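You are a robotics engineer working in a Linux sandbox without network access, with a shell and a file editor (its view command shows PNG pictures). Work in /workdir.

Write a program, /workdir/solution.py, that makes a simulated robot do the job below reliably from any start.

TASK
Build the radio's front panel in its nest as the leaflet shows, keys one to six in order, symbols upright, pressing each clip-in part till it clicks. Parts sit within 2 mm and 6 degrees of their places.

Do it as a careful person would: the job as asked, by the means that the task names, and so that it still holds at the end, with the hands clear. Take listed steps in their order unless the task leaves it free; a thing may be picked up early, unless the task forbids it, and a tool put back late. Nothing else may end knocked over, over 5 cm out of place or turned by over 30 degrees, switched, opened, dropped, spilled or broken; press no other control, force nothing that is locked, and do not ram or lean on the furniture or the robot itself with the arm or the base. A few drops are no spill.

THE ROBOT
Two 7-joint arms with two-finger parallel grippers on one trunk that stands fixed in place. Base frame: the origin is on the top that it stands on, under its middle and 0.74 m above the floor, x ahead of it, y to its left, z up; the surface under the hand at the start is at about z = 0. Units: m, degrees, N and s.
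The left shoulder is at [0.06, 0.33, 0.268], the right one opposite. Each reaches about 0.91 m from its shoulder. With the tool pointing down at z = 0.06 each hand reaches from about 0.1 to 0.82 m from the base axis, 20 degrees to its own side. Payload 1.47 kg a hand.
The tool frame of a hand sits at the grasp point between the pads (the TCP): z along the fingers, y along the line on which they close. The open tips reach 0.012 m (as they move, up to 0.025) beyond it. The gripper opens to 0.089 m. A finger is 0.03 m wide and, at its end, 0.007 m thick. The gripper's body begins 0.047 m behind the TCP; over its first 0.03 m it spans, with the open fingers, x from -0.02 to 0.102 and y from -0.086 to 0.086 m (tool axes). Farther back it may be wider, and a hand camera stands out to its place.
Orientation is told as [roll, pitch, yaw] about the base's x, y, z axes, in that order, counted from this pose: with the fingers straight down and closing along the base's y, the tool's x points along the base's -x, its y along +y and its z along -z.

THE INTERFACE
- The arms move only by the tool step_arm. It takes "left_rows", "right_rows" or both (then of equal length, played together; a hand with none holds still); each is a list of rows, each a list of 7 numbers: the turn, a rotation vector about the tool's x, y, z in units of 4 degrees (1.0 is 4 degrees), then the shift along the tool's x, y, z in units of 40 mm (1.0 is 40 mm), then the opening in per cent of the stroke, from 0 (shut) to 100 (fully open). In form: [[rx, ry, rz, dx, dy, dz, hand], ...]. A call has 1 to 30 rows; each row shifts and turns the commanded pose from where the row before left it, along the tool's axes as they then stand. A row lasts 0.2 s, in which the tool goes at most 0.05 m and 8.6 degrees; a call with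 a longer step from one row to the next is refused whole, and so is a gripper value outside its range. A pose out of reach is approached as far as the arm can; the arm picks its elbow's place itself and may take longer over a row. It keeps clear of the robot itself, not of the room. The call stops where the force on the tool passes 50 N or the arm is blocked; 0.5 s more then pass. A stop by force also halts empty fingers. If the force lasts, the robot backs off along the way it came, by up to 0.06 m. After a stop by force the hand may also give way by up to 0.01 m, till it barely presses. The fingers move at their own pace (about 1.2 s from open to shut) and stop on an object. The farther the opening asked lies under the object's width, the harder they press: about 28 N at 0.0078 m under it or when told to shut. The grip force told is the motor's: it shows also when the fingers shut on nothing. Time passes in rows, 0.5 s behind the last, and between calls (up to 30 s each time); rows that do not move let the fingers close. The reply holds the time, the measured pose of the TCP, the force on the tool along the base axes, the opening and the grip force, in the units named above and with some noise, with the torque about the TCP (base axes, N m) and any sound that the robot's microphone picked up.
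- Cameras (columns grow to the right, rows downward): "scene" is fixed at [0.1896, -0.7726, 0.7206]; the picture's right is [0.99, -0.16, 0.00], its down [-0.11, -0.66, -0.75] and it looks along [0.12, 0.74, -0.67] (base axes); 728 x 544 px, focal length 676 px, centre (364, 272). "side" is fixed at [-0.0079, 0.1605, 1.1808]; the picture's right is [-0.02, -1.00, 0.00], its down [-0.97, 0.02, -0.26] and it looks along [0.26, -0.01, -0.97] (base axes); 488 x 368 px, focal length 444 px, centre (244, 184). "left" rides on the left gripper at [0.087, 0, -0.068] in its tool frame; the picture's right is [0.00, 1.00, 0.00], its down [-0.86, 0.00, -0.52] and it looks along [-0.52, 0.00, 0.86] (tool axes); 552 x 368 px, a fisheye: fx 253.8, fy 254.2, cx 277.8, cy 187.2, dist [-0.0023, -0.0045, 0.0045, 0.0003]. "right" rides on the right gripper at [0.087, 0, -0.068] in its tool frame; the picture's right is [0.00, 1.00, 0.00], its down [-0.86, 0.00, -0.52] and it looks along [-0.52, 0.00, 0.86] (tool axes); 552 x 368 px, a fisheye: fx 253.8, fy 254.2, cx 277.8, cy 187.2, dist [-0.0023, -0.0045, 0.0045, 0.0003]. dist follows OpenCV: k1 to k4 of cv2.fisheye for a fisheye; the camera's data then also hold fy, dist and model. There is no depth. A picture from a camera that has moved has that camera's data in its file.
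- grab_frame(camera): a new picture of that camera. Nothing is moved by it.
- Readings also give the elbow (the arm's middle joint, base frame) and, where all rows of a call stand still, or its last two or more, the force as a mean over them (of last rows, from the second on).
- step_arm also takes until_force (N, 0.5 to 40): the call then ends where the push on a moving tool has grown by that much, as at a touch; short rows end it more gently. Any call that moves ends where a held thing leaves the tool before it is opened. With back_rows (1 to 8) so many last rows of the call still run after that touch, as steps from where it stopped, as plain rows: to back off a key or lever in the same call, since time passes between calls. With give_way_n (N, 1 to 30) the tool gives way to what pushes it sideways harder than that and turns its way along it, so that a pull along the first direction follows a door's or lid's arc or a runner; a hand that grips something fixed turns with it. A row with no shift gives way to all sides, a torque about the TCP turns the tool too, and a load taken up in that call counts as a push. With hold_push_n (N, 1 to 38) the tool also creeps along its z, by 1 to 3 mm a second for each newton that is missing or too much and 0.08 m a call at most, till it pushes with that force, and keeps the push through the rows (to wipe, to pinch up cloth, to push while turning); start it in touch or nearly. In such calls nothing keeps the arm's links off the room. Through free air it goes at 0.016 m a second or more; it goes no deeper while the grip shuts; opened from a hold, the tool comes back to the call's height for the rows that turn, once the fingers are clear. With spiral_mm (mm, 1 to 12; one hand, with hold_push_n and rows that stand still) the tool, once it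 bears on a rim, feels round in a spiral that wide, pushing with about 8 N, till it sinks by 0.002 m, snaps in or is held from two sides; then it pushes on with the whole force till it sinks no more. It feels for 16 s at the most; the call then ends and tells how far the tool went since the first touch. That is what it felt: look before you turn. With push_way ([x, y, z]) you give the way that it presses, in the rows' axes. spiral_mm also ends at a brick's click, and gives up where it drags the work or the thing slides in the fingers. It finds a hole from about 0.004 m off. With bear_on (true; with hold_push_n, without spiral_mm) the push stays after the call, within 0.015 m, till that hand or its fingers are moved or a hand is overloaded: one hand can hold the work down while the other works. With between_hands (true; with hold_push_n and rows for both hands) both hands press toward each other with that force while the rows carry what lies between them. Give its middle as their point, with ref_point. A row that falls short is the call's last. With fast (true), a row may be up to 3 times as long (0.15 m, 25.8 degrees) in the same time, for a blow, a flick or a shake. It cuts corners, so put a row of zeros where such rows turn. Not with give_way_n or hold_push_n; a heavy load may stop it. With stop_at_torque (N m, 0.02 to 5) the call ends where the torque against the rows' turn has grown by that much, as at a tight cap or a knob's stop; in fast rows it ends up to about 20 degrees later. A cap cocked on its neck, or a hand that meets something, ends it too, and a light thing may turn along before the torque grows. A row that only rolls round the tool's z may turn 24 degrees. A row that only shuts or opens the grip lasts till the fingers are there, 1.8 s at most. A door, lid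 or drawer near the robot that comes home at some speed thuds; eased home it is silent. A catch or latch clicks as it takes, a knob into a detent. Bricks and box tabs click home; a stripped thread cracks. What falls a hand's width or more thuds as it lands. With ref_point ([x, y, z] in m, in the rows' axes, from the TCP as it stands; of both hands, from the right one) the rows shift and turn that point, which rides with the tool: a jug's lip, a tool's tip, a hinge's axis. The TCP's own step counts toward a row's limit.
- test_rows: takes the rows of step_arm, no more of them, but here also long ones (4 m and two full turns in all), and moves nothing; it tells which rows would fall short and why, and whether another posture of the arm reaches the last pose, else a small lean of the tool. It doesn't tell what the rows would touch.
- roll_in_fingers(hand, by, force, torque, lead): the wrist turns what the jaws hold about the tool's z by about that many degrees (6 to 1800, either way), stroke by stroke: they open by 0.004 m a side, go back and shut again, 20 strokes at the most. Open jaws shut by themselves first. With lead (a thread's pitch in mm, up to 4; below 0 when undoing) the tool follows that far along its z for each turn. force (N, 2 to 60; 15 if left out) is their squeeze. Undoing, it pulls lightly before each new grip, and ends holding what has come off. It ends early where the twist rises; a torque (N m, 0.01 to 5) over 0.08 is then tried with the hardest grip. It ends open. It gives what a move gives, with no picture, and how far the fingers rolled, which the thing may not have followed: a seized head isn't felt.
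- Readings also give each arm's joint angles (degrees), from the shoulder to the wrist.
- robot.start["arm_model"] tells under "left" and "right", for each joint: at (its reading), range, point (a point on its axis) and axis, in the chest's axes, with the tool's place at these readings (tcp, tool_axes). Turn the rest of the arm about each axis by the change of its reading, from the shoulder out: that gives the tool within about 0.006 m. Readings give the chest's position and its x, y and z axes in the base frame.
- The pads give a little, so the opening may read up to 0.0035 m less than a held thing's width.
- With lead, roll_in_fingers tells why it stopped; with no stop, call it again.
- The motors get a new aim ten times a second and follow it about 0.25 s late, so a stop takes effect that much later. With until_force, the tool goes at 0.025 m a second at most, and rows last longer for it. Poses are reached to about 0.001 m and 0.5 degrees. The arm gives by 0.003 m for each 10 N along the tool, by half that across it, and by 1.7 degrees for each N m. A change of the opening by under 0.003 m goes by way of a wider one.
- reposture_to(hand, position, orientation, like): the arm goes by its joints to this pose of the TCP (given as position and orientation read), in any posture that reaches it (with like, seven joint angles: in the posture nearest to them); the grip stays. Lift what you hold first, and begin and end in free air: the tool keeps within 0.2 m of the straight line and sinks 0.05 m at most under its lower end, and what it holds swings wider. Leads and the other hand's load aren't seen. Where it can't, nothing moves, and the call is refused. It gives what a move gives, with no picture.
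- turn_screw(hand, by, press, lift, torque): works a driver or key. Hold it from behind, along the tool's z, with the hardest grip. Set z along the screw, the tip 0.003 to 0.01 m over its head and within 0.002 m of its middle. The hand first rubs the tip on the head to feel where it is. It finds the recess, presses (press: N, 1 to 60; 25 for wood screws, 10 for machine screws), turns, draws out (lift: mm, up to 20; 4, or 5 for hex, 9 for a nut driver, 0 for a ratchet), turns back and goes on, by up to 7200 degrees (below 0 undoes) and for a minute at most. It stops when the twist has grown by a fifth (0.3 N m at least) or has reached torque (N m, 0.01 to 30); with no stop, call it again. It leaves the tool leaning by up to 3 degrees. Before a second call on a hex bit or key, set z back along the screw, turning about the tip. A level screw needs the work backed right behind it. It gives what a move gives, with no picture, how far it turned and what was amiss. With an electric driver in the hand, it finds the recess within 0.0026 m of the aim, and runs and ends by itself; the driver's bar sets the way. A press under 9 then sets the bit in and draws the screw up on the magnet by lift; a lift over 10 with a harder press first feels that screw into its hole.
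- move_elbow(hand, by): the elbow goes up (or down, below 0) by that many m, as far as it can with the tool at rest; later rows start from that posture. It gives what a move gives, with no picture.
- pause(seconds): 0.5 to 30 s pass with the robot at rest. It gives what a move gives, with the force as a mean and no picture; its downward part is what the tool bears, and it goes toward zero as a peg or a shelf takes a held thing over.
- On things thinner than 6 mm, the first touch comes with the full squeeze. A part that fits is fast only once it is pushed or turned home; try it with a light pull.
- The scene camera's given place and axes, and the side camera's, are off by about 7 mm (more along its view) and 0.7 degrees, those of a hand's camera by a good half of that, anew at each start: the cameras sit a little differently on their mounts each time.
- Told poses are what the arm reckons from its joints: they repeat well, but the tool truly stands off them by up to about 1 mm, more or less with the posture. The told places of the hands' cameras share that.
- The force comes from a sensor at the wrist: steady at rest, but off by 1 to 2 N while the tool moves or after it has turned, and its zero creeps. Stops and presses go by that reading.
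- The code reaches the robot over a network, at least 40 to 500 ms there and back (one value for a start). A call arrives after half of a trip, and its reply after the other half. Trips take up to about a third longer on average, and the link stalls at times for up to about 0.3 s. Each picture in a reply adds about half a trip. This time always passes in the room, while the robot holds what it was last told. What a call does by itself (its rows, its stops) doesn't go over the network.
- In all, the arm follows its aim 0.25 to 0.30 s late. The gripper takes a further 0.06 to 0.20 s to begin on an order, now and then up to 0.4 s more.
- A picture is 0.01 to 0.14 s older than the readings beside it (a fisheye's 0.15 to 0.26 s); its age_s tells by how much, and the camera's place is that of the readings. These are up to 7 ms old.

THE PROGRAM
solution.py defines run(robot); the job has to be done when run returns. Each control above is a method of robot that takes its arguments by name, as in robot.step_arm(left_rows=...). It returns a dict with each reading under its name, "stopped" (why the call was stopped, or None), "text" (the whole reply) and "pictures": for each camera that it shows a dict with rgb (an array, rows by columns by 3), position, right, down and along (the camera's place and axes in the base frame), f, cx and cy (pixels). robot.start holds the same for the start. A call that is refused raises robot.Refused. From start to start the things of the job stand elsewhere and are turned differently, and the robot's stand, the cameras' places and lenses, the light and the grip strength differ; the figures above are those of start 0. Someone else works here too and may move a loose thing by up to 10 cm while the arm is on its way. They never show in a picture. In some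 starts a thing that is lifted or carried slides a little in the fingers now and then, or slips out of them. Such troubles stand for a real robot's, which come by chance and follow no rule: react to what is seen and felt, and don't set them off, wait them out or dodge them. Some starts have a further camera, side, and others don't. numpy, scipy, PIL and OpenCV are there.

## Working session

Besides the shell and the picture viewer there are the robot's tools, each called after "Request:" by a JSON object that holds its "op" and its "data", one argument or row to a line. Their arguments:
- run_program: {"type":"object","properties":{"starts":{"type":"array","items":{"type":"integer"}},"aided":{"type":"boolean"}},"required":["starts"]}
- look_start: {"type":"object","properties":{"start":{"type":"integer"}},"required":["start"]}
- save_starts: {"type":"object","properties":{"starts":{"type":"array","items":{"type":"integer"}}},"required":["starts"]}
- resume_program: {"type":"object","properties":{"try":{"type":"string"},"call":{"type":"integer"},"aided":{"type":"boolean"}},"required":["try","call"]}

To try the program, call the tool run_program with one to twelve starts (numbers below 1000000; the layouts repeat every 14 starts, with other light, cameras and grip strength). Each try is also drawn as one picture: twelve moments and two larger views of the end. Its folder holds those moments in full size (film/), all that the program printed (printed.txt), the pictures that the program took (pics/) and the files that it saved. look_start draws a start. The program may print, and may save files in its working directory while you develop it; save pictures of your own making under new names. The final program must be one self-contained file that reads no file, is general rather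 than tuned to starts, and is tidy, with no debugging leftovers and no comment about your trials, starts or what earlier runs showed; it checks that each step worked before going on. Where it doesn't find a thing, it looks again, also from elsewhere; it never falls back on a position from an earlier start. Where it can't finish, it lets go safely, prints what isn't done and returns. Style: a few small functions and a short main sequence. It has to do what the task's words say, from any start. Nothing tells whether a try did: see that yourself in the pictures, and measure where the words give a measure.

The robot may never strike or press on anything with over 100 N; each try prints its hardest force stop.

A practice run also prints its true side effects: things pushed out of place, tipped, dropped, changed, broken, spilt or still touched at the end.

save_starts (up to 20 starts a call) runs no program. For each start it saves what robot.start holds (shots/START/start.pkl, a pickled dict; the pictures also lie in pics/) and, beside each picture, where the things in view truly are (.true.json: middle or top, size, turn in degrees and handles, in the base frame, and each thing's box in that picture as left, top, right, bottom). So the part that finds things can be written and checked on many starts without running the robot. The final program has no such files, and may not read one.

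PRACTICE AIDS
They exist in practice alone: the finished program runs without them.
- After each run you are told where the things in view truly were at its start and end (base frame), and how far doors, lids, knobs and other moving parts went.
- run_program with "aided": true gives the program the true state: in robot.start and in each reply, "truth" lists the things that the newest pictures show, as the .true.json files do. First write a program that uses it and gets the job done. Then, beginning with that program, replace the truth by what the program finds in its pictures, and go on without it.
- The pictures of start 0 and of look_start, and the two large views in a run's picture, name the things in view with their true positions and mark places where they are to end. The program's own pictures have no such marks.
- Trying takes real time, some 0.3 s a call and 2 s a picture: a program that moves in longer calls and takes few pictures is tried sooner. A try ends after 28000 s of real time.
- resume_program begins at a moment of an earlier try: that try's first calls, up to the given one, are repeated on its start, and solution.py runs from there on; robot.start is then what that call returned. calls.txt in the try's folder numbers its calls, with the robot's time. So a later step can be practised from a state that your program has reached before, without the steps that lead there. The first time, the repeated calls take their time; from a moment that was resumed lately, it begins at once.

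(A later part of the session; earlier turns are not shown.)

Request:
{"op": "run_program", "data": {
  "starts": [315,316,317,318,319,320,321]
}}

```text
start 315: the program ran to its end; ended at 836 s after 413 calls; force stops 0; side effects: none; picture: runs/049_start315/film.png
truly, at the start (base frame, m): white light guide middle [0.387, -0.118, 0.008], turned -98.0 degrees; silver knob ring middle [0.209, 0.479, 0.004], turned -124.0 degrees; silver knob ring middle [0.301, 0.542, 0.004], turned -37.0 degrees; display middle [0.521, -0.084, 0.007], turned -4.0 degrees; number one key middle [0.181, -0.048, 0.01], turned -151.0 degrees; number two key middle [0.351, -0.015, 0.01], turned -73.0 degrees; number three key middle [0.432, -0.009, 0.01], turned -48.0 degrees; number four key middle [0.166, 0.046, 0.01], turned -96.0 degrees; number five key middle [0.152, -0.108, 0.01], turned -81.0 degrees; number six key middle [0.441, 0.031, 0.01], turned -58.0 degrees; red power key middle [0.231, -0.23, 0.01], turned -131.0 degrees; blue eject key middle [0.207, -0.148, 0.01], turned -23.0 degrees; black bezel middle [0.472, 0.49, 0.009], turned 5.0 degrees; silver slot trim middle [0.062, 0.483, 0.006], turned -80.0 degrees; black fascia knob middle [0.117, -0.019, 0.01], turned 96.0 degrees; black fascia knob middle [0.321, -0.287, 0.01], turned 62.0 degrees
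truly, at the end (base frame, m): white light guide middle [0.303, 0.17, 0.022], turned -90.0 degrees; silver knob ring middle [0.255, 0.266, 0.038], turned 161.0 degrees; silver knob ring middle [0.255, 0.074, 0.038], turned -126.0 degrees; display middle [0.303, 0.17, 0.031], turned -90.0 degrees; number one key middle [0.241, 0.225, 0.03], turned -90.0 degrees; number two key middle [0.241, 0.203, 0.03], turned -89.0 degrees; number three key middle [0.241, 0.181, 0.03], turned -90.0 degrees; number four key middle [0.241, 0.159, 0.03], turned -90.0 degrees; number five key middle [0.241, 0.137, 0.03], turned -89.0 degrees; number six key middle [0.241, 0.115, 0.03], turned -89.0 degrees; red power key middle [0.307, 0.262, 0.03], turned -90.0 degrees; blue eject key middle [0.307, 0.078, 0.03], turned -90.0 degrees; black bezel middle [0.287, 0.17, 0.037], turned -90.0 degrees; silver slot trim middle [0.34, 0.17, 0.04], turned -90.0 degrees; black fascia knob middle [0.255, 0.266, 0.048], turned 121.0 degrees; black fascia knob middle [0.255, 0.074, 0.048], turned 144.0 degrees
display: it lies awkwardly
left ring: it is not in the fingers
The front panel is built.

start 316: the program ran to its end; ended at 861 s after 426 calls; force stops 0; side effects: none; picture: runs/049_start316/film.png
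truly, at the start (base frame, m): white light guide middle [0.637, -0.375, 0.012], turned -57.0 degrees; silver knob ring middle [-0.173, 0.023, 0.004], turned 67.0 degrees; silver knob ring middle [0.026, -0.097, 0.004], turned 27.0 degrees; display middle [0.239, -0.369, 0.007], turned 30.0 degrees; number one key middle [0.327, -0.376, 0.01], turned -15.0 degrees; number two key middle [0.488, -0.231, 0.01], turned -47.0 degrees; number three key middle [0.416, -0.372, 0.01], turned -51.0 degrees; number four key middle [0.442, -0.294, 0.01], turned -7.0 degrees; number five key middle [0.465, -0.261, 0.01], turned -126.0 degrees; number six key middle [0.523, -0.35, 0.01], turned -69.0 degrees; red power key middle [0.602, -0.435, 0.01], turned -115.0 degrees; blue eject key middle [0.544, -0.312, 0.01], turned 140.0 degrees; black bezel middle [0.154, 0.129, 0.009], turned -37.0 degrees; silver slot trim middle [0.368, -0.084, 0.006], turned -25.0 degrees; black fascia knob middle [0.343, -0.518, 0.01], turned -27.0 degrees; black fascia knob middle [0.402, -0.451, 0.01], turned 173.0 degrees
truly, at the end (base frame, m): white light guide middle [0.306, -0.16, 0.022], turned -45.0 degrees; silver knob ring middle [0.204, -0.126, 0.038], turned -32.0 degrees; silver knob ring middle [0.341, -0.262, 0.038], turned 139.0 degrees; display middle [0.306, -0.16, 0.031], turned -45.0 degrees; number one key middle [0.223, -0.165, 0.03], turned -45.0 degrees; number two key middle [0.239, -0.181, 0.03], turned -45.0 degrees; number three key middle [0.255, -0.197, 0.03], turned -45.0 degrees; number four key middle [0.27, -0.212, 0.03], turned -45.0 degrees; number five key middle [0.286, -0.228, 0.03], turned -45.0 degrees; number six key middle [0.301, -0.243, 0.03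], turned -45.0 degrees; red power key middle [0.244, -0.093, 0.03], turned -45.0 degrees; blue eject key middle [0.374, -0.223, 0.03], turned -45.0 degrees; black bezel middle [0.295, -0.172, 0.037], turned -45.0 degrees; silver slot trim middle [0.332, -0.134, 0.04], turned -45.0 degrees; black fascia knob middle [0.34, -0.262, 0.048], turned -17.0 degrees; black fascia knob middle [0.204, -0.127, 0.048], turned -94.0 degrees
The front panel is built.

start 317: the program ran to its end; ended at 928 s after 464 calls; force stops 0; side effects: none; picture: runs/049_start317/film.png
truly, at the start (base frame, m): white light guide middle [0.481, -0.195, 0.002], turned -110.0 degrees; silver knob ring middle [0.179, 0.341, 0.004], turned -157.0 degrees; silver knob ring middle [0.243, 0.425, 0.004], turned 20.0 degrees; display middle [0.131, -0.014, 0.007], turned 89.0 degrees; number one key middle [0.226, -0.095, 0.01], turned -93.0 degrees; number two key middle [0.436, 0.079, 0.01], turned -70.0 degrees; number three key middle [0.295, -0.008, 0.01], turned -76.0 degrees; number four key middle [0.241, -0.025, 0.01], turned -64.0 degrees; number five key middle [0.275, -0.125, 0.01], turned -106.0 degrees; number six key middle [0.401, -0.093, 0.01], turned -62.0 degrees; red power key middle [0.332, -0.194, 0.01], turned -165.0 degrees; blue eject key middle [0.442, -0.087, 0.01], turned -68.0 degrees; black bezel middle [0.435, 0.588, 0.009], turned -174.0 degrees; silver slot trim middle [0.426, 0.248, 0.006], turned 114.0 degrees; black fascia knob middle [0.127, -0.139, 0.01], turned -123.0 degrees; black fascia knob middle [0.392, -0.042, 0.01], turned -166.0 degrees
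truly, at the end (base frame, m): white light guide middle [0.303, 0.17, 0.022], turned -90.0 degrees; silver knob ring middle [0.255, 0.074, 0.038], turned 80.0 degrees; silver knob ring middle [0.255, 0.266, 0.038], turned 4.0 degrees; display middle [0.303, 0.17, 0.031], turned -90.0 degrees; number one key middle [0.241, 0.225, 0.03], turned -89.0 degrees; number two key middle [0.241, 0.203, 0.03], turned -90.0 degrees; number three key middle [0.241, 0.181, 0.03], turned -89.0 degrees; number four key middle [0.241, 0.159, 0.03], turned -90.0 degrees; number five key middle [0.241, 0.137, 0.03], turned -90.0 degrees; number six key middle [0.241, 0.115, 0.03], turned -90.0 degrees; red power key middle [0.307, 0.262, 0.03], turned -90.0 degrees; blue eject key middle [0.307, 0.078, 0.03], turned -90.0 degrees; black bezel middle [0.287, 0.17, 0.037], turned -90.0 degrees; silver slot trim middle [0.34, 0.17, 0.04], turned 90.0 degrees; black fascia knob middle [0.255, 0.074, 0.048], turned -174.0 degrees; black fascia knob middle [0.255, 0.266, 0.048], turned -86.0 degrees
display: it is not in the fingers
display: it lies awkwardly
The front panel is built.

start 318: the program ran to its end; ended at 747 s after 386 calls; force stops 0; side effects: none; picture: runs/049_start318/film.png
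truly, at the start (base frame, m): white light guide middle [0.364, -0.189, 0.012], turned -90.0 degrees; silver knob ring middle [0.196, 0.613, 0.004], turned 1.0 degrees; silver knob ring middle [0.167, 0.327, 0.004], turned 166.0 degrees; display middle [0.422, -0.01, 0.007], turned -111.0 degrees; number one key middle [0.163, -0.057, 0.01], turned 96.0 degrees; number two key middle [0.415, 0.078, 0.01], turned -93.0 degrees; number three key middle [0.355, -0.019, 0.01], turned -86.0 degrees; number four key middle [0.32, -0.004, 0.01], turned -74.0 degrees; number five key middle [0.209, -0.12, 0.01], turned -138.0 degrees; number six key middle [0.329, -0.085, 0.01], turned -70.0 degrees; red power key middle [0.256, -0.145, 0.01], turned -70.0 degrees; blue eject key middle [0.202, -0.18, 0.01], turned -90.0 degrees; black bezel middle [0.363, 0.444, 0.009], turned -169.0 degrees; silver slot trim middle [0.341, 0.655, 0.006], turned -126.0 degrees; black fascia knob middle [0.502, -0.125, 0.01], turned -22.0 degrees; black fascia knob middle [0.104, 0.015, 0.01], turned 176.0 degrees
truly, at the end (base frame, m): white light guide middle [0.303, 0.17, 0.022], turned -90.0 degrees; silver knob ring middle [0.255, 0.266, 0.038], turned -180.0 degrees; silver knob ring middle [0.255, 0.074, 0.038], turned 167.0 degrees; display middle [0.303, 0.17, 0.031], turned -90.0 degrees; number one key middle [0.241, 0.225, 0.03], turned -90.0 degrees; number two key middle [0.241, 0.203, 0.03], turned -90.0 degrees; number three key middle [0.241, 0.181, 0.03], turned -90.0 degrees; number four key middle [0.241, 0.159, 0.03], turned -90.0 degrees; number five key middle [0.241, 0.137, 0.03], turned -90.0 degrees; number six key middle [0.241, 0.115, 0.03], turned -90.0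 degrees; red power key middle [0.307, 0.262, 0.03], turned -90.0 degrees; blue eject key middle [0.307, 0.078, 0.03], turned -89.0 degrees; black bezel middle [0.287, 0.17, 0.037], turned -90.0 degrees; silver slot trim middle [0.34, 0.17, 0.04], turned 90.0 degrees; black fascia knob middle [0.255, 0.074, 0.048], turned -40.0 degrees; black fascia knob middle [0.255, 0.266, 0.048], turned 179.0 degrees
The front panel is built.

start 319: the program ran to its end; ended at 757 s after 428 calls; force stops 0; side effects: none; picture: runs/049_start319/film.png
truly, at the start (base frame, m): white light guide middle [0.388, -0.18, 0.012], turned -91.0 degrees; silver knob ring middle [0.253, 0.423, 0.004], turned -168.0 degrees; silver knob ring middle [0.142, 0.567, 0.004], turned -100.0 degrees; display middle [0.408, -0.045, 0.007], turned 84.0 degrees; number one key middle [0.211, -0.066, 0.01], turned -82.0 degrees; number two key middle [0.436, 0.058, 0.01], turned -126.0 degrees; number three key middle [0.256, -0.08, 0.01], turned -83.0 degrees; number four key middle [0.257, -0.026, 0.01], turned -83.0 degrees; number five key middle [0.216, -0.147, 0.01], turned -91.0 degrees; number six key middle [0.346, -0.051, 0.01], turned -71.0 degrees; red power key middle [0.147, -0.138, 0.01], turned -78.0 degrees; blue eject key middle [0.319, -0.163, 0.01], turned -80.0 degrees; black bezel middle [0.533, 0.469, 0.009], turned 55.0 degrees; silver slot trim middle [0.248, 0.571, 0.006], turned 102.0 degrees; black fascia knob middle [0.146, 0.037, 0.01], turned -94.0 degrees; black fascia knob middle [0.158, -0.086, 0.01], turned -113.0 degrees
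truly, at the end (base frame, m): white light guide middle [0.303, 0.17, 0.022], turned -90.0 degrees; silver knob ring middle [0.255, 0.266, 0.038], turned 158.0 degrees; silver knob ring middle [0.255, 0.074, 0.038], turned 141.0 degrees; display middle [0.303, 0.17, 0.031], turned -90.0 degrees; number one key middle [0.241, 0.225, 0.03], turned -90.0 degrees; number two key middle [0.241, 0.203, 0.03], turned -90.0 degrees; number three key middle [0.241, 0.181, 0.03], turned -90.0 degrees; number four key middle [0.241, 0.159, 0.03], turned -90.0 degrees; number five key middle [0.241, 0.137, 0.03], turned -90.0 degrees; number six key middle [0.241, 0.115, 0.03], turned -90.0 degrees; red power key middle [0.307, 0.262, 0.03], turned -90.0 degrees; blue eject key middle [0.307, 0.078, 0.03], turned -90.0 degrees; black bezel middle [0.287, 0.17, 0.037], turned -90.0 degrees; silver slot trim middle [0.34, 0.17, 0.04], turned 90.0 degrees; black fascia knob middle [0.255, 0.074, 0.048], turned -112.0 degrees; black fascia knob middle [0.255, 0.266, 0.048], turned -85.0 degrees
key 1: it is not in the fingers
right ring: it is not in the fingers
The front panel is built.

start 320: the program ran to its end; ended at 793 s after 401 calls; force stops 0; side effects: none; picture: runs/049_start320/film.png
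truly, at the start (base frame, m): white light guide middle [0.376, -0.184, 0.012], turned -94.0 degrees; silver knob ring middle [0.419, 0.208, 0.004], turned -74.0 degrees; silver knob ring middle [0.221, 0.623, 0.004], turned -122.0 degrees; display middle [0.115, 0.205, 0.007], turned -122.0 degrees; number one key middle [0.375, -0.027, 0.01], turned -73.0 degrees; number two key middle [0.423, 0.046, 0.01], turned -113.0 degrees; number three key middle [0.223, -0.138, 0.01], turned 62.0 degrees; number four key middle [0.161, 0.082, 0.01], turned -66.0 degrees; number five key middle [0.369, -0.094, 0.01], turned -107.0 degrees; number six key middle [0.309, -0.117, 0.01], turned -64.0 degrees; red power key middle [0.295, -0.165, 0.01], turned -77.0 degrees; blue eject key middle [0.209, -0.085, 0.01], turned 107.0 degrees; black bezel middle [0.393, 0.472, 0.009], turned -92.0 degrees; silver slot trim middle [0.19, 0.431, 0.006], turned 11.0 degrees; black fascia knob middle [0.417, -0.076, 0.01], turned -120.0 degrees; black fascia knob middle [0.156, -0.143, 0.01], turned -125.0 degrees
truly, at the end (base frame, m): white light guide middle [0.303, 0.17, 0.022], turned -90.0 degrees; silver knob ring middle [0.255, 0.074, 0.038], turned -57.0 degrees; silver knob ring middle [0.255, 0.265, 0.038], turned 66.0 degrees; display middle [0.303, 0.17, 0.031], turned -90.0 degrees; number one key middle [0.241, 0.225, 0.03], turned -90.0 degrees; number two key middle [0.241, 0.203, 0.03], turned -90.0 degrees; number three key middle [0.241, 0.181, 0.03], turned -89.0 degrees; number four key middle [0.241, 0.159, 0.03], turned -89.0 degrees; number five key middle [0.241, 0.137, 0.03], turned -90.0 degrees; number six key middle [0.241, 0.115, 0.03], turned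 -89.0 degrees; red power key middle [0.307, 0.262, 0.03], turned -89.0 degrees; blue eject key middle [0.307, 0.078, 0.03], turned -89.0 degrees; black bezel middle [0.287, 0.17, 0.037], turned -90.0 degrees; silver slot trim middle [0.34, 0.17, 0.04], turned -90.0 degrees; black fascia knob middle [0.255, 0.074, 0.048], turned -92.0 degrees; black fascia knob middle [0.255, 0.266, 0.048], turned 127.0 degrees
bezel: it is not in the fingers
The front panel is built.

start 321: the program ran to its end; ended at 862 s after 415 calls; force stops 0; side effects: none; picture: runs/049_start321/film.png
truly, at the start (base frame, m): white light guide middle [0.624, -0.362, 0.012], turned -55.0 degrees; silver knob ring middle [-0.069, -0.06, 0.004], turned -172.0 degrees; silver knob ring middle [-0.046, 0.225, 0.004], turned 177.0 degrees; display middle [0.414, -0.093, 0.007], turned 163.0 degrees; number one key middle [0.389, -0.403, 0.01], turned -44.0 degrees; number two key middle [0.512, -0.253, 0.01], turned -58.0 degrees; number three key middle [0.447, -0.307, 0.01], turned -16.0 degrees; number four key middle [0.411, -0.321, 0.01], turned -15.0 degrees; number five key middle [0.394, -0.478, 0.01], turned -155.0 degrees; number six key middle [0.372, -0.345, 0.01], turned -21.0 degrees; red power key middle [0.495, -0.387, 0.01], turned -15.0 degrees; blue eject key middle [0.534, -0.32, 0.01], turned -38.0 degrees; black bezel middle [0.13, 0.096, 0.009], turned 150.0 degrees; silver slot trim middle [-0.037, -0.155, 0.006], turned 17.0 degrees; black fascia knob middle [0.569, -0.488, 0.01], turned -12.0 degrees; black fascia knob middle [0.608, -0.255, 0.01], turned -52.0 degrees
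truly, at the end (base frame, m): white light guide middle [0.306, -0.16, 0.022], turned -45.0 degrees; silver knob ring middle [0.205, -0.126, 0.038], turned 19.0 degrees; silver knob ring middle [0.34, -0.263, 0.038], turned 161.0 degrees; display middle [0.306, -0.16, 0.031], turned -45.0 degrees; number one key middle [0.223, -0.165, 0.03], turned -45.0 degrees; number two key middle [0.239, -0.181, 0.03], turned -45.0 degrees; number three key middle [0.255, -0.197, 0.03], turned -45.0 degrees; number four key middle [0.27, -0.212, 0.03], turned -45.0 degrees; number five key middle [0.286, -0.228, 0.03], turned -45.0 degrees; number six key middle [0.301, -0.243, 0.03], turned -45.0 degrees; red power key middle [0.244, -0.093, 0.03], turned -45.0 degrees; blue eject key middle [0.374, -0.223, 0.03], turned -45.0 degrees; black bezel middle [0.295, -0.172, 0.037], turned -45.0 degrees; silver slot trim middle [0.332, -0.134, 0.04], turned 135.0 degrees; black fascia knob middle [0.34, -0.262, 0.048], turned 29.0 degrees; black fascia knob middle [0.204, -0.127, 0.048], turned 12.0 degrees
left ring: no hand can get there
right ring: no hand can get there
The front panel is built.
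```

```bash
cd /workdir && md5sum solution.py sol_v4.txt runs/048_start308/solution.py runs/049_start321/solution.py && grep -c 'not in the fingers' runs/04[89]_*/printed.txt | tr '\n' ' ' && echo && grep -n -i -E 'truth|pickle|open\(|trial|start [0-9]|debug' solution.py; tail -18 solution.py
```

```text
b56537f93a6e2d5705db31af01a7f0f1  solution.py
b56537f93a6e2d5705db31af01a7f0f1  sol_v4.txt
b56537f93a6e2d5705db31af01a7f0f1  runs/048_start308/solution.py
b56537f93a6e2d5705db31af01a7f0f1  runs/049_start321/solution.py
runs/048_start308/printed.txt:1 runs/048_start309/printed.txt:1 runs/048_start310/printed.txt:0 runs/048_start311/printed.txt:1 runs/048_start312/printed.txt:1 runs/048_start313/printed.txt:0 runs/048_start314/printed.txt:2 runs/049_start315/printed.txt:1 runs/049_start316/printed.txt:0 runs/049_start317/printed.txt:1 runs/049_start318/printed.txt:0 runs/049_start319/printed.txt:2 runs/049_start320/printed.txt:1 runs/049_start321/printed.txt:0 
    fast, cell.sounds = all_fast(), "snap" * len(clipped)
    return fast


def run(robot):
    cell, fitted, fast = Cell(robot), [], True
    try:
        set_up(cell)
        for part in PARTS:
            fit(cell, part)
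            fast &= secure(cell, [*fitted, part])
            fitted.append(part)
        print("The front panel is built." if fast else "All parts are in place, but not every clip was heard to take.")
    except Trouble as trouble:
        print(f"Stopped, as {trouble}.  Not done: {', '.join(part.name for part in PARTS[len(fitted):])}.")
    for arm in cell.arms if cell.map else ():
        with suppress(Trouble):
            arm.give_way(np.r_[cell.nest[:3, 3], 0.16])
```

View /workdir/runs/049_start321/film.png

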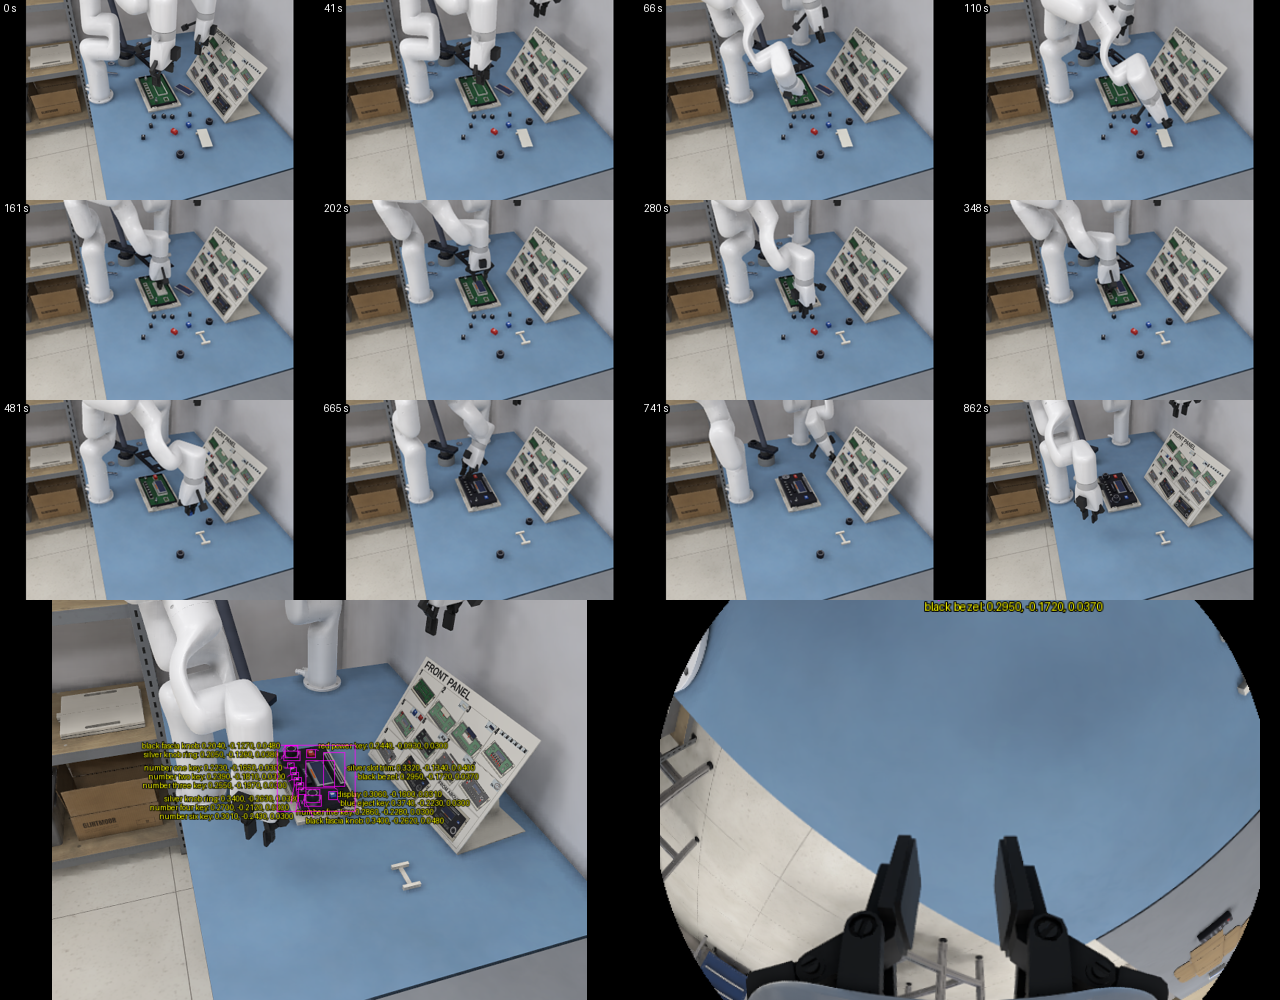

